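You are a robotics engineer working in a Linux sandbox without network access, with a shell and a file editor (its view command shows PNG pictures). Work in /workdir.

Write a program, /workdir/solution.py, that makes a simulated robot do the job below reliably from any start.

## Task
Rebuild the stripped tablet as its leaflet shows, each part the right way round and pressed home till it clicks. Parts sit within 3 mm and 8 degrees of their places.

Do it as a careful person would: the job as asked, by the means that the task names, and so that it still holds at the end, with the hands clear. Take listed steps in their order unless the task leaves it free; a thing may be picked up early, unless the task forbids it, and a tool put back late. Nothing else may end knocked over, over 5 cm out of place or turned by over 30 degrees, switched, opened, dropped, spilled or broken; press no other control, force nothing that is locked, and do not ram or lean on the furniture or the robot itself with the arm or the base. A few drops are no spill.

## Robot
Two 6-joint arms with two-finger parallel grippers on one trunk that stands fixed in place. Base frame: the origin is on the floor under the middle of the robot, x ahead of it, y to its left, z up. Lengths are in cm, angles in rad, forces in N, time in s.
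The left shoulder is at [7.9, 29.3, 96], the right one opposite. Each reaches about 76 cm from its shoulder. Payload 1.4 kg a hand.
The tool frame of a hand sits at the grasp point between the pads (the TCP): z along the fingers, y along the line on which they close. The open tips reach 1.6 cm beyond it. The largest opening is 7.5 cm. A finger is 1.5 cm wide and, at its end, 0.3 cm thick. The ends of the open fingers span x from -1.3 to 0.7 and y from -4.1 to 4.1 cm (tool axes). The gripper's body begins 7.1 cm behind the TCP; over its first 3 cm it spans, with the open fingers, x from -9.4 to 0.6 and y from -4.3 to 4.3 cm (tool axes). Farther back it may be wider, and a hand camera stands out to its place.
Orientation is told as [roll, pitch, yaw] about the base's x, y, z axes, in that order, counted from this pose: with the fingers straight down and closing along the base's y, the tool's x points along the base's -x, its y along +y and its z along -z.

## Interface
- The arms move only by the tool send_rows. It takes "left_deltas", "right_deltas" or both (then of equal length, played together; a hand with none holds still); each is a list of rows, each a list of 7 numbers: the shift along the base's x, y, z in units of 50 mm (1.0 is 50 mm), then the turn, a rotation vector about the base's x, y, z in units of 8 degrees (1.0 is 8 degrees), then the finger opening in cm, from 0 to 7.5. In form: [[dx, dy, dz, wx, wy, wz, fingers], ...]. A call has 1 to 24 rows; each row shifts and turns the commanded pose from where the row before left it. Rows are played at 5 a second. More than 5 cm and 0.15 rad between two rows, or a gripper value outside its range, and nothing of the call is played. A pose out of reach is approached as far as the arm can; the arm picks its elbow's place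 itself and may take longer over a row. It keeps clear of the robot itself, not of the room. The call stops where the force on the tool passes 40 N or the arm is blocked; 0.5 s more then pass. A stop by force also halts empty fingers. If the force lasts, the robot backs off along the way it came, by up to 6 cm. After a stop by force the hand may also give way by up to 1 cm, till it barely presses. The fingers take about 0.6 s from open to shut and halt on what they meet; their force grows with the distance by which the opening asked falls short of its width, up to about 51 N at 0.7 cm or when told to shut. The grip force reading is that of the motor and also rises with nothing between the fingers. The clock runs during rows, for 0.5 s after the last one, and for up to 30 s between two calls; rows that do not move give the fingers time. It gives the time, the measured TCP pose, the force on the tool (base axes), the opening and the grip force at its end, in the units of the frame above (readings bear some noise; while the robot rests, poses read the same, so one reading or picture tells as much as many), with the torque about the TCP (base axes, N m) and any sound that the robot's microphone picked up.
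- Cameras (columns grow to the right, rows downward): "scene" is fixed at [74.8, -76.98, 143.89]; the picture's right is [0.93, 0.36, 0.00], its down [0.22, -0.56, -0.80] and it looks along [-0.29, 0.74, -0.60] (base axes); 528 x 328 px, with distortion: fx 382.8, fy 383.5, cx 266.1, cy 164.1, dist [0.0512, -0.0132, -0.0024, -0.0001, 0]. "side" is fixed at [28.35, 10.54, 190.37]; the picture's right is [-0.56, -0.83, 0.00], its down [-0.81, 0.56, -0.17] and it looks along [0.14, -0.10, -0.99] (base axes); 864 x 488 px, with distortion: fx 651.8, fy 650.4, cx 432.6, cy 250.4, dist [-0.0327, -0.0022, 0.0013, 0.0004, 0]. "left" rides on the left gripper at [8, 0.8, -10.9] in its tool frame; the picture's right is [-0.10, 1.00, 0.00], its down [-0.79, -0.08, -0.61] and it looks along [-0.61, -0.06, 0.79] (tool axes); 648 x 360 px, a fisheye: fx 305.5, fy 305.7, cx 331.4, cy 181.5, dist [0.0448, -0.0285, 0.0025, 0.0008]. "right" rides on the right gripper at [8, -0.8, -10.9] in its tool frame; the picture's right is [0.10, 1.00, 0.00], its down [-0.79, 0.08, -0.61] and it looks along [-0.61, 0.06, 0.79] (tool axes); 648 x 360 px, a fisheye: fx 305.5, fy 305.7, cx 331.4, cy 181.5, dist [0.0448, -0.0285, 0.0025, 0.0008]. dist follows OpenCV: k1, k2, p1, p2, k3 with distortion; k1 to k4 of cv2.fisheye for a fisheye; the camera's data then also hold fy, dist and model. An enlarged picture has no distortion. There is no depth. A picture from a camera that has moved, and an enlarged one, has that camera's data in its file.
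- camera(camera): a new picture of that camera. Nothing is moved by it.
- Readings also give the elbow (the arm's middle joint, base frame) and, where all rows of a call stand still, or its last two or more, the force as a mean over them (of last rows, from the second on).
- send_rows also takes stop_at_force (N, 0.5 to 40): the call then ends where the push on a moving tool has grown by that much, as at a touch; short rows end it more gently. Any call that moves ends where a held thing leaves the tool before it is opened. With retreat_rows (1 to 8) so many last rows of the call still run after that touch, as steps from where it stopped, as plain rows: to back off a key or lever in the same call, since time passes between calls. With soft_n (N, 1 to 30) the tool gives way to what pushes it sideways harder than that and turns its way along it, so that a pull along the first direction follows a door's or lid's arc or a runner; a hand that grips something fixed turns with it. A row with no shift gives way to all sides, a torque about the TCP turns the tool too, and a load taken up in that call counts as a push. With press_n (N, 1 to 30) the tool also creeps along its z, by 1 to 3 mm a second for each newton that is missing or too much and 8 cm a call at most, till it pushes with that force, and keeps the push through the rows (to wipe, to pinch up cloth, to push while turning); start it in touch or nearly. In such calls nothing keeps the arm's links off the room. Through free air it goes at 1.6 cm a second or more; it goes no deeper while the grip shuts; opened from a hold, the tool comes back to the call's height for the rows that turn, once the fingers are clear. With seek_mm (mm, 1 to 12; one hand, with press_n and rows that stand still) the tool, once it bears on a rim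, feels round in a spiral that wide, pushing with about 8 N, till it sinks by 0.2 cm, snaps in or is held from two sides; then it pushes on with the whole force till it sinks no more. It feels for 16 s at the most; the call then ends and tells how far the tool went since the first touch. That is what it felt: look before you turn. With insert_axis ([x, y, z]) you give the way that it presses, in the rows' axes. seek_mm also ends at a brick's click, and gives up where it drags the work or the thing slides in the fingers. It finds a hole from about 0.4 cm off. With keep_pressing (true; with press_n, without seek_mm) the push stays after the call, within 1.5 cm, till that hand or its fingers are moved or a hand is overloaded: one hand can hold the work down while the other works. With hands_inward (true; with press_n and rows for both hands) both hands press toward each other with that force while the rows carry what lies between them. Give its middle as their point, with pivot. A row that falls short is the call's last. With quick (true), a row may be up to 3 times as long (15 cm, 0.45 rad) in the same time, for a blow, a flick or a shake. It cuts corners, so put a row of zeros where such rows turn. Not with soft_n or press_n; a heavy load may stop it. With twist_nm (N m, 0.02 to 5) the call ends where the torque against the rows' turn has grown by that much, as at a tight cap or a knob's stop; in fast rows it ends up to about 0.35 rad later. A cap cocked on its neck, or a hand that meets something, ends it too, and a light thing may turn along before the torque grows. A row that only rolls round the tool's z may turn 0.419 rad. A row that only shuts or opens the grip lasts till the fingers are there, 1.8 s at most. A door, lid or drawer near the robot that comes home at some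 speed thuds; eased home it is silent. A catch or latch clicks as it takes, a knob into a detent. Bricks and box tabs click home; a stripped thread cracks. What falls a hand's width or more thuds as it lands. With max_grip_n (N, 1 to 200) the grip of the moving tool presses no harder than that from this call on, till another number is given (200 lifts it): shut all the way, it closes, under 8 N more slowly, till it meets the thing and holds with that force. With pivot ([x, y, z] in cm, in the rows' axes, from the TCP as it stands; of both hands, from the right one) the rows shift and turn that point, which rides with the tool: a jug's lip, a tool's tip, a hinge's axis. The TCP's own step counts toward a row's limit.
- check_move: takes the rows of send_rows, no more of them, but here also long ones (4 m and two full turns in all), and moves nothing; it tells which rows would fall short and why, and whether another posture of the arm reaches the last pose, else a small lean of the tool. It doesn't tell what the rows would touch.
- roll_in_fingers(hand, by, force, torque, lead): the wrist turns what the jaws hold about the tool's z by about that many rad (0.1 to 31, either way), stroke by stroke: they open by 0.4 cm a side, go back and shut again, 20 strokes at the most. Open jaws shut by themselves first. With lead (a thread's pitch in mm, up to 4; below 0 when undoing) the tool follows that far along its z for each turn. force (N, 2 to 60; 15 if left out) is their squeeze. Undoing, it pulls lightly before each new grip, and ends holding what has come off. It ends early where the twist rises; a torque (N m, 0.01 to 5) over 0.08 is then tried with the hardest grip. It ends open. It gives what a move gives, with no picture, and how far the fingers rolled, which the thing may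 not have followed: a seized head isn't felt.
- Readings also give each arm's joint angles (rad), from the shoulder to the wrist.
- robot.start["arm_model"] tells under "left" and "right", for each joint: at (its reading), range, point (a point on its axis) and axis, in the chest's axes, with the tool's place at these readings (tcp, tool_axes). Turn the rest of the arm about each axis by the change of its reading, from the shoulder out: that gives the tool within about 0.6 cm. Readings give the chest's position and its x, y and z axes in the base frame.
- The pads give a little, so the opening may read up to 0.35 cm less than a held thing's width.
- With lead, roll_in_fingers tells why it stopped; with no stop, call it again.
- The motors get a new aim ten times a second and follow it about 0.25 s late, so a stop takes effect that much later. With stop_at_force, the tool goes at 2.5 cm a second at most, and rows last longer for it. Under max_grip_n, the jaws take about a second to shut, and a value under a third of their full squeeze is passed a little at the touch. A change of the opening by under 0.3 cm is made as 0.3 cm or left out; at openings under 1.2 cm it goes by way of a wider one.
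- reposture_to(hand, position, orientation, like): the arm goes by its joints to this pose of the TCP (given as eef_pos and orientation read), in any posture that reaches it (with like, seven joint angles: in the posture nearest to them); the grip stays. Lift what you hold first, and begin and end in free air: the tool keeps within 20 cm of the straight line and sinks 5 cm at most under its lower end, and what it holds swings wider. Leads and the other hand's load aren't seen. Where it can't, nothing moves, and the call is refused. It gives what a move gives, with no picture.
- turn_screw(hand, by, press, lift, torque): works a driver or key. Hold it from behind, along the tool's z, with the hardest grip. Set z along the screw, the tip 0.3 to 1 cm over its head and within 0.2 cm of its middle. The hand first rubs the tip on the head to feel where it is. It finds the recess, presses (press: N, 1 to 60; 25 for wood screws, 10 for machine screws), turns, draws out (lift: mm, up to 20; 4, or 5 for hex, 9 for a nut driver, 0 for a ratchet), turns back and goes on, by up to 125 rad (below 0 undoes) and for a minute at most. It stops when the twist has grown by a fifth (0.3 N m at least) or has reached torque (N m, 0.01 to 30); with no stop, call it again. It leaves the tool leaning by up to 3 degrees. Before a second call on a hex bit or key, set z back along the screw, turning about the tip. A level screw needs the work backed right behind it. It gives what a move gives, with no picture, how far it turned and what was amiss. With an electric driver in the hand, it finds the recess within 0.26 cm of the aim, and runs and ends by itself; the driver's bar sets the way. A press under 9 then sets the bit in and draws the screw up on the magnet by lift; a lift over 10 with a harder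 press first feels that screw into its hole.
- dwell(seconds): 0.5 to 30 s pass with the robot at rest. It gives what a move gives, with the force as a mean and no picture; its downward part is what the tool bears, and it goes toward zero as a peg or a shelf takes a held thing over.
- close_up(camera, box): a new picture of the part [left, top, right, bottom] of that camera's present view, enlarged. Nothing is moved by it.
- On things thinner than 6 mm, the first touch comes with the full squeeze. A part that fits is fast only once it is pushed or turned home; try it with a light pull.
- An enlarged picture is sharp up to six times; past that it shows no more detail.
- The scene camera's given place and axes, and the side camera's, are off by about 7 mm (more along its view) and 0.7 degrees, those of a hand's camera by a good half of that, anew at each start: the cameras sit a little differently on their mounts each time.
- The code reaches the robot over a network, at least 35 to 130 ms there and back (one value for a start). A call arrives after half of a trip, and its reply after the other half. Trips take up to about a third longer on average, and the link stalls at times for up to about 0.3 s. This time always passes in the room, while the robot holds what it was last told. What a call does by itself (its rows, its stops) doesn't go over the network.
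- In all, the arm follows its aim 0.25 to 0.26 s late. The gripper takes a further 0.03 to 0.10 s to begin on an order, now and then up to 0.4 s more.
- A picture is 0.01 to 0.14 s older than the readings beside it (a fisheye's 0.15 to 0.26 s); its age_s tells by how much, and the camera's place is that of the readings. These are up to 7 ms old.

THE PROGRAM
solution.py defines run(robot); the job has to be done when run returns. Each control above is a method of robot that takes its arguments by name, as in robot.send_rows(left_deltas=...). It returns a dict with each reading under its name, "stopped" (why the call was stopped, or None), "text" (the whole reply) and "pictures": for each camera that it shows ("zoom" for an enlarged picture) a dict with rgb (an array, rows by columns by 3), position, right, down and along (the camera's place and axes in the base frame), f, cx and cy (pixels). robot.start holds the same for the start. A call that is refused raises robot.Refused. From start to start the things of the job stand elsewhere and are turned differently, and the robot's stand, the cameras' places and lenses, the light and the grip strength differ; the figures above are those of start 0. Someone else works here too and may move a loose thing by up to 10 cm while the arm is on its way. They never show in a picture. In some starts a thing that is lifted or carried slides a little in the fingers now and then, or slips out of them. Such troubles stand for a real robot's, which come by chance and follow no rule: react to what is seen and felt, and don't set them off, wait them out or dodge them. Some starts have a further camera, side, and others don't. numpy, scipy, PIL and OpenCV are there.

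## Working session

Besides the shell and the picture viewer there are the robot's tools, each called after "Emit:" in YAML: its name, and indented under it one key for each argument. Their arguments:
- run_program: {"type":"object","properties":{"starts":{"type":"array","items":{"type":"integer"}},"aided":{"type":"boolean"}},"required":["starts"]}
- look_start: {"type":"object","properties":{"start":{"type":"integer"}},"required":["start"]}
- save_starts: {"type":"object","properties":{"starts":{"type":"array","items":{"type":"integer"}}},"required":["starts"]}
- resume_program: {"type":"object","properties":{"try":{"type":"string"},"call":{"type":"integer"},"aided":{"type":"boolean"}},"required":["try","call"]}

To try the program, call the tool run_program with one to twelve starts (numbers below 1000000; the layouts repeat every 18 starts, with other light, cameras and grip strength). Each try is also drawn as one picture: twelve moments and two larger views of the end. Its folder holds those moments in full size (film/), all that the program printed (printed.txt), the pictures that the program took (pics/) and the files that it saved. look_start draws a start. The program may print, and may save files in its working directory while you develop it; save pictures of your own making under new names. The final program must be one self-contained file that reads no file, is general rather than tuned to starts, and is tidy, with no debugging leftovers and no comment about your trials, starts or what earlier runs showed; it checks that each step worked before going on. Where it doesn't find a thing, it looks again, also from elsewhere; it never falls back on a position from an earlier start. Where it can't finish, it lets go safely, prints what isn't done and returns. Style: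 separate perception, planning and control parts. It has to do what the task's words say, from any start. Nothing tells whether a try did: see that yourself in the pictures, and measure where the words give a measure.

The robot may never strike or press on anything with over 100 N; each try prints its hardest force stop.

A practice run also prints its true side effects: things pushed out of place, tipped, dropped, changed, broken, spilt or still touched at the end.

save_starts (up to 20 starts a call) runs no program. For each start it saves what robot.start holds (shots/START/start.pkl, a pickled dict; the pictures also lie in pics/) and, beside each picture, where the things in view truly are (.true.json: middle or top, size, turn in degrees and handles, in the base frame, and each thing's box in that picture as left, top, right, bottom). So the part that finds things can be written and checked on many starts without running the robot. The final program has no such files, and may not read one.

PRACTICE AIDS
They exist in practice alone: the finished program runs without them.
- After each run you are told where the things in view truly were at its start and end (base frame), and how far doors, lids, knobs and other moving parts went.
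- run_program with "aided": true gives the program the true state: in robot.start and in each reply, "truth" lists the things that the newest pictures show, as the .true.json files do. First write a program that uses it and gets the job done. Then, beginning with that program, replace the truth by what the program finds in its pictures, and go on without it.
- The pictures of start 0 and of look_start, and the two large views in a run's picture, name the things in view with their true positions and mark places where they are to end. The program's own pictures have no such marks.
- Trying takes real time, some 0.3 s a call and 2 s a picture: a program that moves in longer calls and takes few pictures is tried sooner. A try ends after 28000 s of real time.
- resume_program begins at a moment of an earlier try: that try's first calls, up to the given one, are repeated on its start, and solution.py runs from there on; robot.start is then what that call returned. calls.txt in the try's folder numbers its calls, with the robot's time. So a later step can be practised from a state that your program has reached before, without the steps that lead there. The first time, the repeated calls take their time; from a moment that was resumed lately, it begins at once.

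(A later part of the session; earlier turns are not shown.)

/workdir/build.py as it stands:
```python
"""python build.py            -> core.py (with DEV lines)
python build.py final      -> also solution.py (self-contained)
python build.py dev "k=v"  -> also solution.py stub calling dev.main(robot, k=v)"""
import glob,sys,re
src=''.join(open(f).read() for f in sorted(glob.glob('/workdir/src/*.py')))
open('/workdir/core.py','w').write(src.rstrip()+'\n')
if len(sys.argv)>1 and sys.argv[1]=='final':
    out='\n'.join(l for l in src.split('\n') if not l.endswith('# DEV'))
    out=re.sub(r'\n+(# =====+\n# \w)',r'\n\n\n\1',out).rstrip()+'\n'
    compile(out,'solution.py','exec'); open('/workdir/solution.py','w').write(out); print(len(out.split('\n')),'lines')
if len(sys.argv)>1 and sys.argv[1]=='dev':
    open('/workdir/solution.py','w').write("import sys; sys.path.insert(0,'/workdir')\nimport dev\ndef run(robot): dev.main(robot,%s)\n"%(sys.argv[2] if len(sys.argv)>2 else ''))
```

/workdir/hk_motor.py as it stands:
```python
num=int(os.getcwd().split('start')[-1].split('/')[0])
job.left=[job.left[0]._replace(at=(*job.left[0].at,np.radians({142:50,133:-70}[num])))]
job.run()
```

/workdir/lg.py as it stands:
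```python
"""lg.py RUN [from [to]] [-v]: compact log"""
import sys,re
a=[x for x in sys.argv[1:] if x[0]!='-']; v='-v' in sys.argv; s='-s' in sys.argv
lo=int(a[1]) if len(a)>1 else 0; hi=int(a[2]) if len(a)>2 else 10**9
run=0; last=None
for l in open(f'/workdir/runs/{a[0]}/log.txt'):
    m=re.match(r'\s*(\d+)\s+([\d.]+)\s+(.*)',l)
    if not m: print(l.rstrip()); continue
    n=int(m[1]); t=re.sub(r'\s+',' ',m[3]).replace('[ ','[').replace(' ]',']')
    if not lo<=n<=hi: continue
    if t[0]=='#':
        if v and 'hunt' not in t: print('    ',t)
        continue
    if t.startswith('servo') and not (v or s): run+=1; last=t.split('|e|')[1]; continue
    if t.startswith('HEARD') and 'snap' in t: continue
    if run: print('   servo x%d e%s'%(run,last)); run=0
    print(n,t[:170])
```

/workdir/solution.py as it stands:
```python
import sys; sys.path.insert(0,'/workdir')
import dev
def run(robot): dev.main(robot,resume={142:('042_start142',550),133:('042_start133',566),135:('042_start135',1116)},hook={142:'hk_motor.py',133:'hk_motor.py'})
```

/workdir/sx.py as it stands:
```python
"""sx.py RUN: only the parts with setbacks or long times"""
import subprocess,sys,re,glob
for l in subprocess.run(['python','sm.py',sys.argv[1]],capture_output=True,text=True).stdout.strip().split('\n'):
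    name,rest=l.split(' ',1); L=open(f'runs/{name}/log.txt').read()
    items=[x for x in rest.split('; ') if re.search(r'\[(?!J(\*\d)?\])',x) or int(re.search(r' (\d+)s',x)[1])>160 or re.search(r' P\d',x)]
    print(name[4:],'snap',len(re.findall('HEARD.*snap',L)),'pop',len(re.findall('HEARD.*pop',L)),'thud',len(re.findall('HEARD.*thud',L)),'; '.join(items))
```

```bash
cd /workdir && python lg.py 042_start140 361 490 -v | grep -v "sight" | cut -c1-110 | head -110
```

```text
     #83 measure socket board 0.92 213
     #83 measure socket board 0.92 212
     #83 measure socket board 0.93 214
361 dragged to [29.051 1.991 74.2] yaw 43 tilt 0
361 route left cost 3.2 + 0.2 pitch 10 at [-0.4 0. -0.12] w 1.6 open 2.6 3.6 final tilt 0.00
     #84 measure socket board 0.91 181
     #85 measure socket board 0.92 185
366 servo [0.037 -0.67 -0.023 -0.024 -0.003] z 0.03 |e| 3.4
     #86 measure socket board 0.90 182
368 servo [0.052 -0.113 -0.006 -0.011 -0.003] z 0.06 |e| 0.7
     #87 measure socket board 0.91 110
372 closed w 1.52 tips at [-0.431 -0.01 -0.093]
     #88 measure socket board 0.90 109
     #89 measure socket board 0.86 104
380 servo [0.201 0.276 -0.007 -0.014 0.002] z -0.09 |e| 6.9
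     #90 measure socket board 0.85 102
382 servo [-0.06 -0.009 0.005 -0.003 -0.003] z -0.09 |e| 1.2
     #91 measure socket board 0.94 114
385 landed [-0.033 -0.049 0.008 -0.001 -0.004 -0.001] gap -0.00 drop 0.02
     #92 measure socket board 0.94 173
389 lies [0.031 -0.027 0. 0. 0. -0.172]
389 route left cost 0.5 + 0.1 pitch 10 at [-0. -0.4 -0.12] w 4.4 open 5.4 6.4 final tilt 0.00
     #93 measure socket board 0.97 225
     #94 measure socket board 0.89 211
394 servo [0.821 -0.217 -0.017 -0.038 -0.008] z 0.10 |e| 4.4
     #95 measure socket board 0.93 220
396 servo [0.003 -0.014 -0.002 -0.01 -0.01] z 0.14 |e| 0.4
402 SETBACK the fingers missed the socket board
402 route left cost 1.5 + 0.0 pitch 10 at [-0. -0.675 0.045] w 4.4 open 5.4 6.4 final tilt 0.00
     #96 measure socket board 0.95 217
     #97 measure socket board 0.91 215
407 servo [0.995 -0.179 -0.018 -0.036 0.003] z 0.15 |e| 5.2
     #98 measure socket board 0.88 208
409 servo [0.148 -0.011 -0.002 0.002 0.002] z -0.11 |e| 0.8
415 SETBACK the fingers missed the socket board
415 route left cost 3.2 + 0.2 pitch 10 at [-0.4 0. -0.12] w 1.6 open 2.6 3.6 final tilt 0.00
     #99 measure socket board 0.92 183
     #100 measure socket board 0.93 188
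420 servo [0.267 0.77 -0.018 -0.033 -0.001] z -0.02 |e| 4.1
     #101 measure socket board 0.93 193
422 servo [-0.009 -0.116 0. -0.002 -0.002] z 0.01 |e| 0.6
426 JUMP [-0.149 -0.404 0.043 -0.001 -0.002 -0.003] doubt 0.09
428 JUMP [-0.151 -0.406 0.042 -0.001 -0.002 -0.003] doubt 0.09
     #103 measure socket board 0.42 64
     #103 measure socket board 0.44 66
429 closed w 1.52 tips at [-0.321 -0.383 -0.154]
     #104 measure socket board 0.54 81
     #104 measure socket board 0.53 81
     #105 measure socket board 0.39 59
     #105 measure socket board 0.90 108
436 SLID [-0.021 -0.38 0.04 -0.098 -0.015 -0.001]
436 servo [0.258 0.781 -0.01 -0.109 0.05] z 0.05 |e| 17.0
     #106 measure socket board 0.88 105
438 servo [0.051 0.082 0.007 -0.009 0.001] z 0.08 |e| 2.0
     #107 measure socket board 0.87 93
440 servo [-0.136 -0.23 0.014 0.002 -0.002] z 0.15 |e| 5.4
     #108 measure socket board 0.88 94
442 servo [-0.083 -0.139 0.011 0. 0.001] z 0.13 |e| 3.3
     #109 measure socket board 0.87 92
444 servo [0.006 -0.024 0.007 -0.005 -0.006] z 0.12 |e| 0.6
     #110 measure socket board 0.94 113
447 landed [-0.042 -0.035 -0.069 -0.006 -0.006 0.004] gap -0.09 drop 0.16
     #111 measure socket board 0.37 66
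     #111 measure socket board 0.90 168
451 lies [0.02 -0.011 0. 0. 0. -0.2]
451 route left cost 3.2 + 0.2 pitch 10 at [-0.4 0. -0.12] w 1.6 open 2.6 3.6 final tilt 0.00
     #112 measure socket board 0.92 185
     #113 measure socket board 0.90 181
456 servo [0.125 0.813 -0.019 -0.035 0.007] z 0.03 |e| 4.2
     #114 measure socket board 0.91 188
458 servo [-0.111 -0.101 -0.001 -0.004 0.005] z 0.05 |e| 0.8
462 JUMP [-0.115 -0.434 0.049 -0.001 -0.002 -0.003] doubt 0.09
464 JUMP [-0.114 -0.434 0.049 -0.001 -0.002 -0.003] doubt 0.09
     #116 measure socket board 0.38 58
     #116 measure socket board 0.46 69
465 closed w 1.52 tips at [-0.323 -0.309 -0.149]
     #117 measure socket board 0.45 66
     #117 measure socket board 0.47 76
     #118 measure socket board 0.38 59
     #118 measure socket board 0.89 108
472 SLID [-0.012 -0.329 0.029 -0.064 -0.012 -0.081]
472 servo [0.174 0.734 0.001 -0.083 0.072] z 0.12 |e| 15.8
     #119 measure socket board 0.88 107
474 servo [0.094 0.076 0.005 -0.002 -0.004] z -0.04 |e| 2.4
     #120 measure socket board 0.87 95
476 servo [-0.085 -0.239 0.013 0.008 -0.002] z -0.00 |e| 5.1
     #121 measure socket board 0.88 96
478 servo [-0.051 -0.168 0.012 0.005 0.001] z -0.01 |e| 3.6
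     #122 measure socket board 0.89 109
480 servo [-0.015 -0.023 0.011 0.001 -0.002] z -0.02 |e| 0.6
     #123 measure socket board 0.93 113
483 landed [-0.027 -0.041 -0.075 -0.002 -0.01 -0.001] gap -0.10 drop 0.15
     #124 measure socket board 0.91 165
487 lies [0.013 -0.024 0. 0. 0. -0.013]
```

```bash
cd /workdir && python build.py dev "noside={145:True,148:True,150:True,153:True}" && cat solution.py
```

```text
import sys; sys.path.insert(0,'/workdir')
import dev
def run(robot): dev.main(robot,noside={145:True,148:True,150:True,153:True})
```

Emit:
run_program:
  starts: [144,145,146,147,148,149,150,151,152,153,154,155]
  aided: true

```text
start 144: the program ran to its end; ended at 1823 s after 1391 calls; force stops 0; side effects: none; picture: runs/046_start144/film.png
truly, at the start (base frame, cm): tablet main board middle [55.5, -11.2, 75.6], turned -104.0 degrees; tablet socket board middle [53.0, -20.7, 75.7], turned -104.0 degrees; large shield can middle [50.0, -6.2, 75.5], turned -104.0 degrees; small shield can middle [48.7, -11.3, 75.5], turned -104.0 degrees; copper heat sink middle [47.1, -17.8, 75.5], turned -104.0 degrees; tablet ribbon middle [61.9, -27.9, 75.6], turned -106.0 degrees; rear camera middle [42.3, 49.1, 75.8], turned -80.0 degrees; selfie camera middle [43.1, 45.0, 75.7], turned -80.0 degrees; modem middle [45.4, -24.4, 75.6], turned -104.0 degrees; headphone socket middle [43.8, 40.7, 75.7], turned -80.0 degrees; vibration motor middle [51.6, -26.3, 75.6], turned -104.0 degrees; antenna middle [44.8, 35.6, 75.7], turned -80.0 degrees; antenna middle [50.2, 38.1, 75.7], turned -80.0 degrees; tablet speaker middle [48.3, 48.3, 75.8], turned -80.0 degrees; tablet speaker middle [49.2, 43.4, 75.8], turned -80.0 degrees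; tablet battery middle [63.9, -22.6, 75.7], turned 30.0 degrees
truly, at the end (base frame, cm): tablet main board middle [58.5, 12.9, 74.7], turned -91.0 degrees; tablet socket board middle [46.5, 13.0, 74.8], turned -91.0 degrees; large shield can middle [59.1, 14.3, 75.0], turned -91.0 degrees; small shield can middle [59.1, 11.1, 75.0], turned -90.0 degrees; copper heat sink middle [59.1, 12.9, 75.3], turned -91.0 degrees; tablet ribbon middle [52.0, 13.0, 75.0], turned -91.0 degrees; rear camera middle [58.8, 22.1, 74.9], turned -91.0 degrees; selfie camera middle [59.4, 19.3, 74.8], turned -91.0 degrees; modem middle [54.6, 22.4, 74.8], turned -91.0 degrees; headphone socket middle [53.2, 2.4, 74.9], turned -90.0 degrees; vibration motor middle [52.0, 4.6, 74.8], turned -90.0 degrees; antenna middle [59.6, 5.5, 74.8], turned -91.0 degrees; antenna middle [56.6, 3.3, 74.8], turned -91.0 degrees; tablet speaker middle [48.0, 3.8, 74.9], turned -91.0 degrees; tablet speaker middle [48.2, 22.2, 74.9], turned -90.0 degrees; tablet battery middle [51.9, 9.0, 74.9], turned -91.0 degrees
Done: every part has clicked home.
calls 1391 pics 423 clock 1823 real 2729 cpu 268

start 145: the program ran to its end; ended at 1545 s after 1172 calls; force stops 0; side effects: none; picture: runs/046_start145/film.png
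truly, at the start (base frame, cm): tablet main board middle [35.1, -15.2, 75.6], turned -90.0 degrees; tablet socket board middle [35.1, -25.0, 75.7], turned -90.0 degrees; large shield can middle [28.6, -11.7, 75.5], turned -90.0 degrees; small shield can middle [28.6, -16.9, 75.5], turned -90.0 degrees; copper heat sink middle [28.6, -23.6, 75.5], turned -90.0 degrees; tablet ribbon middle [45.5, -29.6, 75.6], turned -90.0 degrees; rear camera middle [27.3, 49.4, 75.8], turned -94.0 degrees; selfie camera middle [27.0, 45.2, 75.7], turned -94.0 degrees; modem middle [28.6, -30.5, 75.6], turned -90.0 degrees; headphone socket middle [26.7, 40.8, 75.7], turned -94.0 degrees; vibration motor middle [35.1, -30.8, 75.6], turned -90.0 degrees; antenna middle [26.3, 35.7, 75.7], turned -94.0 degrees; antenna middle [32.1, 36.8, 75.7], turned -94.0 degrees; tablet speaker middle [32.9, 47.2, 75.8], turned -94.0 degrees; tablet speaker middle [32.5, 42.2, 75.8], turned -94.0 degrees; tablet battery middle [28.5, 7.6, 74.9], turned -143.0 degrees
truly, at the end (base frame, cm): tablet main board middle [44.8, 7.6, 74.7], turned -90.0 degrees; tablet socket board middle [32.8, 7.5, 74.8], turned -90.0 degrees; large shield can middle [45.3, 9.0, 75.0], turned -90.0 degrees; small shield can middle [45.4, 5.8, 75.0], turned -89.0 degrees; copper heat sink middle [45.4, 7.6, 75.3], turned -90.0 degrees; tablet ribbon middle [38.2, 7.6, 75.0], turned -90.0 degrees; rear camera middle [44.9, 16.8, 74.9], turned -89.0 degrees; selfie camera middle [45.5, 14.0, 74.8], turned -90.0 degrees; modem middle [40.7, 17.0, 74.8], turned -90.0 degrees; headphone socket middle [39.6, -3.0, 74.9], turned -89.0 degrees; vibration motor middle [38.4, -0.8, 74.8], turned -90.0 degrees; antenna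 middle [43.0, -2.0, 74.8], turned -90.0 degrees; antenna middle [46.0, 0.2, 74.8], turned -89.0 degrees; tablet speaker middle [34.4, -1.7, 74.9], turned -90.0 degrees; tablet speaker middle [34.3, 16.7, 74.9], turned -90.0 degrees; tablet battery middle [38.2, 3.6, 74.9], turned -90.0 degrees
Done: every part has clicked home.
calls 1172 pics 361 clock 1545 real 2301 cpu 181

start 146: the program ran to its end; ended at 4003 s after 3000 calls; force stops 0; side effects: none; picture: runs/046_start146/film.png
truly, at the start (base frame, cm): tablet main board middle [58.3, -27.3, 75.6], turned -102.0 degrees; tablet socket board middle [56.3, -36.9, 75.7], turned -102.0 degrees; large shield can middle [52.7, -22.6, 75.5], turned -102.0 degrees; small shield can middle [51.6, -27.7, 75.5], turned -102.0 degrees; copper heat sink middle [50.3, -34.3, 75.5], turned -102.0 degrees; tablet ribbon middle [65.5, -43.6, 75.6], turned -102.0 degrees; rear camera middle [48.1, 37.8, 75.8], turned -107.0 degrees; selfie camera middle [46.9, 33.8, 75.7], turned -107.0 degrees; modem middle [48.9, -41.0, 75.6], turned -102.0 degrees; headphone socket middle [45.7, 29.6, 75.7], turned -107.0 degrees; vibration motor middle [55.2, -42.7, 75.6], turned -102.0 degrees; antenna middle [44.2, 24.6, 75.7], turned -107.0 degrees; antenna middle [50.1, 24.5, 75.7], turned -107.0 degrees; tablet speaker middle [53.1, 34.4, 75.8], turned -107.0 degrees; tablet speaker middle [51.7, 29.6, 75.8], turned -107.0 degrees; tablet battery middle [44.4, -16.7, 74.5], turned -90.0 degrees
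truly, at the end (base frame, cm): tablet main board middle [56.4, -7.0, 74.7], turned -86.0 degrees; tablet socket board middle [44.4, -7.6, 74.8], turned -87.0 degrees; large shield can middle [56.9, -5.5, 75.0], turned -87.0 degrees; small shield can middle [57.1, -8.7, 75.0], turned -87.0 degrees; copper heat sink middle [57.0, -6.9, 75.3], turned -86.0 degrees; tablet ribbon middle [49.8, -7.3, 75.0], turned -88.0 degrees; rear camera middle [56.1, 2.2, 74.9], turned -87.0 degrees; selfie camera middle [56.8, -0.5, 74.8], turned -88.0 degrees; modem middle [51.9, 2.2, 74.8], turned -87.0 degrees; headphone socket middle [51.8, -17.8, 74.9], turned -86.0 degrees; vibration motor middle [50.5, -15.7, 74.8], turned -88.0 degrees; antenna middle [55.1, -16.6, 74.8], turned -87.0 degrees; antenna middle [58.0, -14.3, 74.8], turned -87.0 degrees; tablet speaker middle [46.5, -16.7, 74.9], turned -88.0 degrees; tablet speaker middle [45.5, 1.6, 74.9], turned -87.0 degrees; tablet battery middle [50.0, -11.3, 74.9], turned -87.0 degrees
Not done (left hand out of reach, approached as far as the arm can: row 24 (row 24: the arm would meet the other arm; short by 2.0 cm and 0.07 rad)): cover.
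calls 3000 pics 851 clock 4002 real 5966 cpu 624

start 147: the program ran to its end; ended at 1793 s after 1435 calls; force stops 0; side effects: none; picture: runs/046_start147/film.png
truly, at the start (base frame, cm): tablet main board middle [41.5, -26.3, 75.6], turned -87.0 degrees; tablet socket board middle [42.1, -36.1, 75.7], turned -87.0 degrees; large shield can middle [34.8, -23.3, 75.5], turned -87.0 degrees; small shield can middle [35.1, -28.5, 75.5], turned -87.0 degrees; copper heat sink middle [35.5, -35.2, 75.5], turned -87.0 degrees; tablet ribbon middle [52.7, -40.2, 75.6], turned -87.0 degrees; rear camera middle [36.6, 33.0, 75.8], turned -91.0 degrees; selfie camera middle [36.5, 28.7, 75.7], turned -91.0 degrees; modem middle [36.0, -42.1, 75.6], turned -87.0 degrees; headphone socket middle [36.4, 24.4, 75.7], turned -91.0 degrees; vibration motor middle [42.5, -42.0, 75.6], turned -87.0 degrees; antenna middle [36.3, 19.2, 75.7], turned -91.0 degrees; antenna middle [42.1, 20.6, 75.7], turned -91.0 degrees; tablet speaker middle [42.3, 31.0, 75.8], turned -91.0 degrees; tablet speaker middle [42.2, 26.0, 75.8], turned -91.0 degrees; tablet battery middle [41.1, -1.8, 75.0], turned 21.0 degrees
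truly, at the end (base frame, cm): tablet main board middle [53.7, -2.3, 74.7], turned -96.0 degrees; tablet socket board middle [41.7, -1.0, 74.8], turned -96.0 degrees; large shield can middle [54.4, -1.0, 75.0], turned -96.0 degrees; small shield can middle [54.1, -4.2, 75.0], turned -96.0 degrees; copper heat sink middle [54.3, -2.4, 75.3], turned -97.0 degrees; tablet ribbon middle [47.2, -1.6, 75.0], turned -94.0 degrees; rear camera middle [54.9, 6.8, 74.9], turned -96.0 degrees; selfie camera middle [55.2, 4.0, 74.8], turned -96.0 degrees; modem middle [50.7, 7.5, 74.8], turned -96.0 degrees; headphone socket middle [47.4, -12.3, 74.9], turned -96.0 degrees; vibration motor middle [46.4, -10.0, 74.8], turned -97.0 degrees; antenna middle [50.9, -11.7, 74.8], turned -97.0 degrees; antenna middle [54.1, -9.8, 74.8], turned -96.0 degrees; tablet speaker middle [42.3, -10.3, 74.9], turned -96.0 degrees; tablet speaker middle [44.3, 8.0, 74.9], turned -96.0 degrees; tablet battery middle [46.7, -5.6, 74.9], turned -96.0 degrees
Done: every part has clicked home.
calls 1435 pics 447 clock 1793 real 2775 cpu 288

start 148: the program ran to its end; ended at 2414 s after 1528 calls; force stops 0; side effects: none; picture: runs/046_start148/film.png
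truly, at the start (base frame, cm): tablet main board middle [45.9, -16.8, 75.6], turned -90.0 degrees; tablet socket board middle [45.9, -26.6, 75.7], turned -90.0 degrees; large shield can middle [39.4, -13.4, 75.5], turned -90.0 degrees; small shield can middle [39.4, -18.6, 75.5], turned -90.0 degrees; copper heat sink middle [39.4, -25.3, 75.5], turned -90.0 degrees; tablet ribbon middle [56.3, -31.2, 75.6], turned -90.0 degrees; rear camera middle [40.2, 46.2, 75.8], turned -86.0 degrees; selfie camera middle [40.5, 41.9, 75.7], turned -86.0 degrees; modem middle [39.4, -32.2, 75.6], turned -90.0 degrees; headphone socket middle [40.9, 37.6, 75.7], turned -86.0 degrees; vibration motor middle [45.9, -32.5, 75.6], turned -90.0 degrees; antenna middle [41.2, 32.4, 75.7], turned -86.0 degrees; antenna middle [46.9, 34.4, 75.7], turned -86.0 degrees; tablet speaker middle [46.1, 44.8, 75.8], turned -86.0 degrees; tablet speaker middle [46.5, 39.8, 75.8], turned -86.0 degrees; tablet battery middle [70.9, 15.0, 74.5], turned -169.0 degrees
truly, at the end (base frame, cm): tablet main board middle [58.3, 7.1, 74.7], turned -94.0 degrees; tablet socket board middle [46.3, 7.8, 74.8], turned -92.0 degrees; large shield can middle [58.9, 8.5, 75.0], turned -93.0 degrees; small shield can middle [58.7, 5.3, 75.0], turned -94.0 degrees; copper heat sink middle [58.9, 7.1, 75.3], turned -94.0 degrees; tablet ribbon middle [51.7, 7.5, 75.0], turned -93.0 degrees; rear camera middle [59.0, 16.3, 74.9], turned -93.0 degrees; selfie camera middle [59.4, 13.5, 74.8], turned -93.0 degrees; modem middle [54.8, 16.7, 74.8], turned -93.0 degrees; headphone socket middle [52.4, -3.2, 74.9], turned -94.0 degrees; vibration motor middle [51.4, -0.9, 74.8], turned -93.0 degrees; antenna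 middle [55.9, -2.4, 74.8], turned -93.0 degrees; antenna middle [59.0, -0.3, 74.8], turned -94.0 degrees; tablet speaker middle [47.3, -1.5, 74.9], turned -93.0 degrees; tablet speaker middle [48.4, 16.9, 74.9], turned -93.0 degrees; tablet battery middle [51.9, 11.5, 74.9], turned -93.0 degrees
Done: every part has clicked home.
calls 1528 pics 458 clock 2414 real 3431 cpu 571

start 149: the program ran to its end; ended at 1353 s after 997 calls; force stops 0; side effects: none; picture: runs/046_start149/film.png
truly, at the start (base frame, cm): tablet main board middle [42.6, -27.5, 75.6], turned -86.0 degrees; tablet socket board middle [43.3, -37.2, 75.7], turned -86.0 degrees; large shield can middle [35.9, -24.5, 75.5], turned -86.0 degrees; small shield can middle [36.2, -29.7, 75.5], turned -86.0 degrees; copper heat sink middle [36.7, -36.4, 75.5], turned -86.0 degrees; tablet ribbon middle [53.9, -41.2, 75.6], turned -86.0 degrees; rear camera middle [33.3, 28.8, 75.8], turned -88.0 degrees; selfie camera middle [33.5, 24.6, 75.7], turned -88.0 degrees; modem middle [37.2, -43.2, 75.6], turned -86.0 degrees; headphone socket middle [33.6, 20.2, 75.7], turned -88.0 degrees; vibration motor middle [43.7, -43.1, 75.6], turned -86.0 degrees; antenna middle [33.7, 15.0, 75.7], turned -88.0 degrees; antenna middle [39.4, 16.8, 75.7], turned -88.0 degrees; tablet speaker middle [39.1, 27.1, 75.8], turned -88.0 degrees; tablet speaker middle [39.3, 22.2, 75.8], turned -88.0 degrees; tablet battery middle [56.5, -19.8, 75.2], turned 28.0 degrees
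truly, at the end (base frame, cm): tablet main board middle [49.3, -2.0, 74.7], turned -90.0 degrees; tablet socket board middle [37.3, -1.9, 74.8], turned -90.0 degrees; large shield can middle [49.9, -0.6, 75.0], turned -90.0 degrees; small shield can middle [49.9, -3.8, 75.0], turned -90.0 degrees; copper heat sink middle [49.9, -2.0, 75.3], turned -91.0 degrees; tablet ribbon middle [42.8, -1.9, 75.0], turned -90.0 degrees; rear camera middle [49.5, 7.2, 74.9], turned -90.0 degrees; selfie camera middle [50.1, 4.4, 74.8], turned -91.0 degrees; modem middle [45.3, 7.5, 74.8], turned -90.0 degrees; headphone socket middle [44.1, -12.5, 74.9], turned -90.0 degrees; vibration motor middle [42.9, -10.3, 74.8], turned -90.0 degrees; antenna middle [47.5, -11.6, 74.8], turned -90.0 degrees; antenna middle [50.5, -9.4, 74.8], turned -90.0 degrees; tablet speaker middle [38.9, -11.1, 74.9], turned -90.0 degrees; tablet speaker middle [38.9, 7.3, 74.9], turned -90.0 degrees; tablet battery middle [42.7, -5.9, 74.9], turned -90.0 degrees
Done: every part has clicked home.
calls 997 pics 316 clock 1353 real 2141 cpu 212

start 150: the program ran to its end; ended at 1504 s after 1217 calls; force stops 0; side effects: none; picture: runs/046_start150/film.png
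truly, at the start (base frame, cm): tablet main board middle [43.2, -22.1, 75.6], turned -94.0 degrees; tablet socket board middle [42.5, -31.8, 75.7], turned -94.0 degrees; large shield can middle [37.0, -18.2, 75.5], turned -94.0 degrees; small shield can middle [36.6, -23.4, 75.5], turned -94.0 degrees; copper heat sink middle [36.2, -30.0, 75.5], turned -94.0 degrees; tablet ribbon middle [52.5, -37.2, 75.6], turned -94.0 degrees; rear camera middle [33.5, 35.3, 75.8], turned -86.0 degrees; selfie camera middle [33.8, 31.1, 75.7], turned -86.0 degrees; modem middle [35.7, -36.9, 75.6], turned -94.0 degrees; headphone socket middle [34.1, 26.7, 75.7], turned -86.0 degrees; vibration motor middle [42.1, -37.7, 75.6], turned -94.0 degrees; antenna middle [34.5, 21.5, 75.7], turned -86.0 degrees; antenna middle [40.1, 23.5, 75.7], turned -86.0 degrees; tablet speaker middle [39.4, 33.9, 75.8], turned -86.0 degrees; tablet speaker middle [39.7, 28.9, 75.8], turned -86.0 degrees; tablet battery middle [45.5, 9.2, 75.1], turned -43.0 degrees
truly, at the end (base frame, cm): tablet main board middle [53.1, 3.0, 74.7], turned -89.0 degrees; tablet socket board middle [41.1, 2.9, 74.8], turned -89.0 degrees; large shield can middle [53.7, 4.5, 75.0], turned -89.0 degrees; small shield can middle [53.7, 1.3, 75.0], turned -89.0 degrees; copper heat sink middle [53.7, 3.1, 75.3], turned -90.0 degrees; tablet ribbon middle [46.6, 2.9, 75.0], turned -89.0 degrees; rear camera middle [53.2, 12.2, 74.9], turned -91.0 degrees; selfie camera middle [53.8, 9.5, 74.8], turned -90.0 degrees; modem middle [49.0, 12.4, 74.8], turned -89.0 degrees; headphone socket middle [48.1, -7.6, 74.9], turned -89.0 degrees; vibration motor middle [46.8, -5.5, 74.8], turned -95.0 degrees; antenna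 middle [51.5, -6.6, 74.8], turned -89.0 degrees; antenna middle [54.4, -4.3, 74.8], turned -90.0 degrees; tablet speaker middle [42.9, -6.3, 74.9], turned -89.0 degrees; tablet speaker middle [42.6, 12.1, 74.9], turned -89.0 degrees; tablet battery middle [46.4, 6.9, 74.9], turned -89.0 degrees
Done: every part has clicked home.
calls 1217 pics 370 clock 1504 real 2250 cpu 186

start 151: the program ran to its end; ended at 1671 s after 1234 calls; force stops 0; side effects: none; picture: runs/046_start151/film.png
truly, at the start (base frame, cm): tablet main board middle [47.2, -3.1, 75.6], turned -84.0 degrees; tablet socket board middle [48.3, -12.8, 75.7], turned -84.0 degrees; large shield can middle [40.3, -0.4, 75.5], turned -84.0 degrees; small shield can middle [40.9, -5.5, 75.5], turned -84.0 degrees; copper heat sink middle [41.7, -12.2, 75.5], turned -84.0 degrees; tablet ribbon middle [59.1, -16.3, 75.6], turned -84.0 degrees; rear camera middle [28.3, 50.2, 75.8], turned -69.0 degrees; selfie camera middle [29.9, 46.2, 75.7], turned -69.0 degrees; modem middle [42.4, -19.1, 75.6], turned -84.0 degrees; headphone socket middle [31.4, 42.2, 75.7], turned -69.0 degrees; vibration motor middle [48.9, -18.7, 75.6], turned -84.0 degrees; antenna middle [33.3, 37.3, 75.7], turned -69.0 degrees; antenna middle [38.1, 40.8, 75.7], turned -69.0 degrees; tablet speaker middle [34.3, 50.5, 75.8], turned -69.0 degrees; tablet speaker middle [36.2, 45.9, 75.8], turned -69.0 degrees; tablet battery middle [61.0, 10.9, 74.5], turned 147.0 degrees
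truly, at the end (base frame, cm): tablet main board middle [49.1, 18.0, 74.7], turned -90.0 degrees; tablet socket board middle [37.1, 18.0, 74.8], turned -90.0 degrees; large shield can middle [49.7, 19.4, 75.0], turned -90.0 degrees; small shield can middle [49.7, 16.2, 75.0], turned -90.0 degrees; copper heat sink middle [49.7, 18.0, 75.3], turned -90.0 degrees; tablet ribbon middle [42.5, 18.0, 75.0], turned -90.0 degrees; rear camera middle [49.2, 27.2, 74.9], turned -90.0 degrees; selfie camera middle [49.8, 24.4, 74.8], turned -90.0 degrees; modem middle [45.0, 27.4, 74.8], turned -89.0 degrees; headphone socket middle [43.9, 7.4, 74.9], turned -90.0 degrees; vibration motor middle [42.7, 9.6, 74.8], turned -93.0 degrees; antenna middle [50.3, 10.6, 74.8], turned -90.0 degrees; antenna middle [47.3, 8.4, 74.8], turned -90.0 degrees; tablet speaker middle [38.7, 8.8, 74.9], turned -90.0 degrees; tablet speaker middle [38.6, 27.2, 74.9], turned -89.0 degrees; tablet battery middle [42.5, 22.0, 74.9], turned -90.0 degrees
Done: every part has clicked home.
calls 1234 pics 387 clock 1671 real 2503 cpu 244

start 152: the program ran to its end; ended at 1549 s after 1163 calls; force stops 0; side effects: none; picture: runs/046_start152/film.png
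truly, at the start (base frame, cm): tablet main board middle [47.4, -23.1, 75.6], turned -117.0 degrees; tablet socket board middle [42.9, -31.8, 75.7], turned -117.0 degrees; large shield can middle [43.1, -17.1, 75.5], turned -117.0 degrees; small shield can middle [40.8, -21.7, 75.5], turned -117.0 degrees; copper heat sink middle [37.7, -27.7, 75.5], turned -117.0 degrees; tablet ribbon middle [50.0, -40.7, 75.6], turned -117.0 degrees; rear camera middle [28.7, 40.0, 75.8], turned -89.0 degrees; selfie camera middle [28.8, 35.7, 75.7], turned -89.0 degrees; modem middle [34.6, -33.8, 75.6], turned -117.0 degrees; headphone socket middle [28.9, 31.4, 75.7], turned -89.0 degrees; vibration motor middle [40.2, -37.0, 75.6], turned -117.0 degrees; antenna middle [29.0, 26.2, 75.7], turned -89.0 degrees; antenna middle [34.7, 27.9, 75.7], turned -89.0 degrees; tablet speaker middle [34.5, 38.3, 75.8], turned -89.0 degrees; tablet speaker middle [34.6, 33.3, 75.8], turned -89.0 degrees; tablet battery middle [32.1, -5.0, 74.8], turned -56.0 degrees
truly, at the end (base frame, cm): tablet main board middle [49.2, 2.9, 74.7], turned -90.0 degrees; tablet socket board middle [37.2, 3.0, 74.8], turned -91.0 degrees; large shield can middle [49.9, 4.3, 75.0], turned -90.0 degrees; small shield can middle [49.8, 1.1, 75.0], turned -90.0 degrees; copper heat sink middle [49.8, 2.9, 75.3], turned -90.0 degrees; tablet ribbon middle [42.7, 2.9, 75.0], turned -90.0 degrees; rear camera middle [49.5, 12.1, 74.9], turned -90.0 degrees; selfie camera middle [50.1, 9.3, 74.8], turned -90.0 degrees; modem middle [45.3, 12.3, 74.8], turned -90.0 degrees; headphone socket middle [44.0, -7.7, 74.9], turned -90.0 degrees; vibration motor middle [42.8, -5.5, 74.8], turned -90.0 degrees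; antenna middle [47.4, -6.7, 74.8], turned -91.0 degrees; antenna middle [50.4, -4.5, 74.8], turned -90.0 degrees; tablet speaker middle [38.8, -6.2, 74.9], turned -90.0 degrees; tablet speaker middle [38.9, 12.2, 74.9], turned -90.0 degrees; tablet battery middle [42.7, 6.9, 74.9], turned -90.0 degrees
Done: every part has clicked home.
calls 1163 pics 369 clock 1549 real 2400 cpu 250

start 153: the program ran to its end; ended at 4754 s after 3151 calls; force stops 0; side effects: none; picture: runs/046_start153/film.png
truly, at the start (base frame, cm): tablet main board middle [38.3, -20.9, 75.6], turned -95.0 degrees; tablet socket board middle [37.5, -30.7, 75.7], turned -95.0 degrees; large shield can middle [32.1, -16.9, 75.5], turned -95.0 degrees; small shield can middle [31.7, -22.1, 75.5], turned -95.0 degrees; copper heat sink middle [31.1, -28.8, 75.5], turned -95.0 degrees; tablet ribbon middle [47.4, -36.2, 75.6], turned -95.0 degrees; rear camera middle [32.3, 45.0, 75.8], turned -125.0 degrees; selfie camera middle [29.8, 41.5, 75.7], turned -125.0 degrees; modem middle [30.5, -35.7, 75.6], turned -95.0 degrees; headphone socket middle [27.3, 37.9, 75.7], turned -125.0 degrees; vibration motor middle [37.0, -36.5, 75.6], turned -95.0 degrees; antenna middle [24.4, 33.7, 75.7], turned -125.0 degrees; antenna middle [30.0, 31.7, 75.7], turned -125.0 degrees; tablet speaker middle [35.9, 40.2, 75.8], turned -125.0 degrees; tablet speaker middle [33.1, 36.1, 75.8], turned -125.0 degrees; tablet battery middle [27.7, 1.4, 74.9], turned -106.0 degrees
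truly, at the end (base frame, cm): tablet main board middle [44.7, 1.9, 74.7], turned -95.0 degrees; tablet socket board middle [32.7, 2.9, 74.8], turned -95.0 degrees; large shield can middle [45.4, 3.3, 75.0], turned -95.0 degrees; small shield can middle [45.1, 0.1, 75.0], turned -95.0 degrees; copper heat sink middle [45.3, 1.9, 75.3], turned -95.0 degrees; tablet ribbon middle [38.1, 2.5, 75.0], turned -95.0 degrees; rear camera middle [45.6, 11.1, 74.9], turned -95.0 degrees; selfie camera middle [46.0, 8.2, 74.8], turned -95.0 degrees; modem middle [41.5, 11.6, 74.8], turned -94.0 degrees; headphone socket middle [38.6, -8.2, 74.9], turned -96.0 degrees; vibration motor middle [37.6, -5.9, 74.8], turned -103.0 degrees; antenna middle [42.1, -7.5, 74.8], turned -95.0 degrees; antenna middle [45.3, -5.6, 74.8], turned -95.0 degrees; tablet speaker middle [33.5, -6.4, 74.9], turned -95.0 degrees; tablet speaker middle [35.1, 11.9, 74.9], turned -95.0 degrees; tablet battery middle [37.8, -1.5, 74.9], turned -95.0 degrees
Done: every part has clicked home.
calls 3151 pics 1009 clock 4754 real 6714 cpu 1256

start 154: the program ran to its end; ended at 1563 s after 1185 calls; force stops 0; side effects: none; picture: runs/046_start154/film.png
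truly, at the start (base frame, cm): tablet main board middle [34.0, -19.3, 75.6], turned -82.0 degrees; tablet socket board middle [35.4, -29.0, 75.7], turned -82.0 degrees; large shield can middle [27.1, -16.8, 75.5], turned -82.0 degrees; small shield can middle [27.8, -22.0, 75.5], turned -82.0 degrees; copper heat sink middle [28.8, -28.6, 75.5], turned -82.0 degrees; tablet ribbon middle [46.3, -32.1, 75.6], turned -82.0 degrees; rear camera middle [23.2, 46.9, 75.8], turned -89.0 degrees; selfie camera middle [23.3, 42.7, 75.7], turned -89.0 degrees; modem middle [29.8, -35.4, 75.6], turned -82.0 degrees; headphone socket middle [23.3, 38.3, 75.7], turned -89.0 degrees; vibration motor middle [36.3, -34.8, 75.6], turned -82.0 degrees; antenna middle [23.4, 33.1, 75.7], turned -89.0 degrees; antenna middle [29.1, 34.8, 75.7], turned -89.0 degrees; tablet speaker middle [29.0, 45.2, 75.8], turned -89.0 degrees; tablet speaker middle [29.1, 40.2, 75.8], turned -89.0 degrees; tablet battery middle [54.2, 4.8, 74.5], turned -64.0 degrees
truly, at the end (base frame, cm): tablet main board middle [44.3, 7.8, 74.7], turned -89.0 degrees; tablet socket board middle [32.3, 7.6, 74.8], turned -89.0 degrees; large shield can middle [44.9, 9.2, 75.0], turned -89.0 degrees; small shield can middle [45.0, 6.0, 75.0], turned -89.0 degrees; copper heat sink middle [44.9, 7.8, 75.3], turned -89.0 degrees; tablet ribbon middle [37.8, 7.7, 75.0], turned -89.0 degrees; rear camera middle [44.4, 17.0, 74.9], turned -90.0 degrees; selfie camera middle [45.1, 14.2, 74.8], turned -90.0 degrees; modem middle [40.2, 17.1, 74.8], turned -89.0 degrees; headphone socket middle [39.3, -2.9, 74.9], turned -90.0 degrees; vibration motor middle [38.0, -0.7, 74.8], turned -89.0 degrees; antenna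 middle [42.6, -1.9, 74.8], turned -89.0 degrees; antenna middle [45.6, 0.4, 74.8], turned -89.0 degrees; tablet speaker middle [34.0, -1.6, 74.9], turned -90.0 degrees; tablet speaker middle [33.8, 16.8, 74.9], turned -89.0 degrees; tablet battery middle [37.7, 11.7, 74.9], turned -89.0 degrees
Done: every part has clicked home.
calls 1185 pics 368 clock 1563 real 2430 cpu 248

start 155: the program ran to its end; ended at 1768 s after 1358 calls; force stops 0; side effects: none; picture: runs/046_start155/film.png
truly, at the start (base frame, cm): tablet main board middle [56.6, -19.5, 75.6], turned -96.0 degrees; tablet socket board middle [55.5, -29.3, 75.7], turned -96.0 degrees; large shield can middle [50.5, -15.4, 75.5], turned -96.0 degrees; small shield can middle [50.0, -20.6, 75.5], turned -96.0 degrees; copper heat sink middle [49.2, -27.2, 75.5], turned -96.0 degrees; tablet ribbon middle [65.3, -35.0, 75.6], turned -96.0 degrees; rear camera middle [46.3, 37.4, 75.8], turned -84.0 degrees; selfie camera middle [46.8, 33.2, 75.7], turned -84.0 degrees; modem middle [48.5, -34.1, 75.6], turned -96.0 degrees; headphone socket middle [47.2, 28.9, 75.7], turned -84.0 degrees; vibration motor middle [54.9, -35.1, 75.6], turned -96.0 degrees; antenna middle [47.7, 23.7, 75.7], turned -84.0 degrees; antenna middle [53.3, 25.8, 75.7], turned -84.0 degrees; tablet speaker middle [52.3, 36.1, 75.8], turned -84.0 degrees; tablet speaker middle [52.8, 31.2, 75.8], turned -84.0 degrees; tablet battery middle [73.2, -12.5, 74.8], turned -14.0 degrees
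truly, at the end (base frame, cm): tablet main board middle [64.3, 3.4, 74.7], turned -90.0 degrees; tablet socket board middle [52.3, 3.5, 74.8], turned -90.0 degrees; large shield can middle [64.9, 4.8, 75.0], turned -90.0 degrees; small shield can middle [64.9, 1.6, 75.0], turned -90.0 degrees; copper heat sink middle [64.9, 3.4, 75.3], turned -90.0 degrees; tablet ribbon middle [57.7, 3.5, 75.0], turned -91.0 degrees; rear camera middle [64.5, 12.6, 74.9], turned -90.0 degrees; selfie camera middle [65.1, 9.8, 74.8], turned -91.0 degrees; modem middle [60.3, 12.8, 74.8], turned -90.0 degrees; headphone socket middle [59.1, -7.2, 74.9], turned -90.0 degrees; vibration motor middle [57.9, -5.0, 74.8], turned -90.0 degrees; antenna middle [65.5, -4.0, 74.8], turned -91.0 degrees; antenna middle [62.5, -6.2, 74.8], turned -92.0 degrees; tablet speaker middle [53.9, -5.7, 74.9], turned -90.0 degrees; tablet speaker middle [53.9, 12.7, 74.9], turned -90.0 degrees; tablet battery middle [57.7, -0.6, 74.9], turned -90.0 degrees
Done: every part has clicked home.
calls 1358 pics 409 clock 1768 real 2639 cpu 256
```

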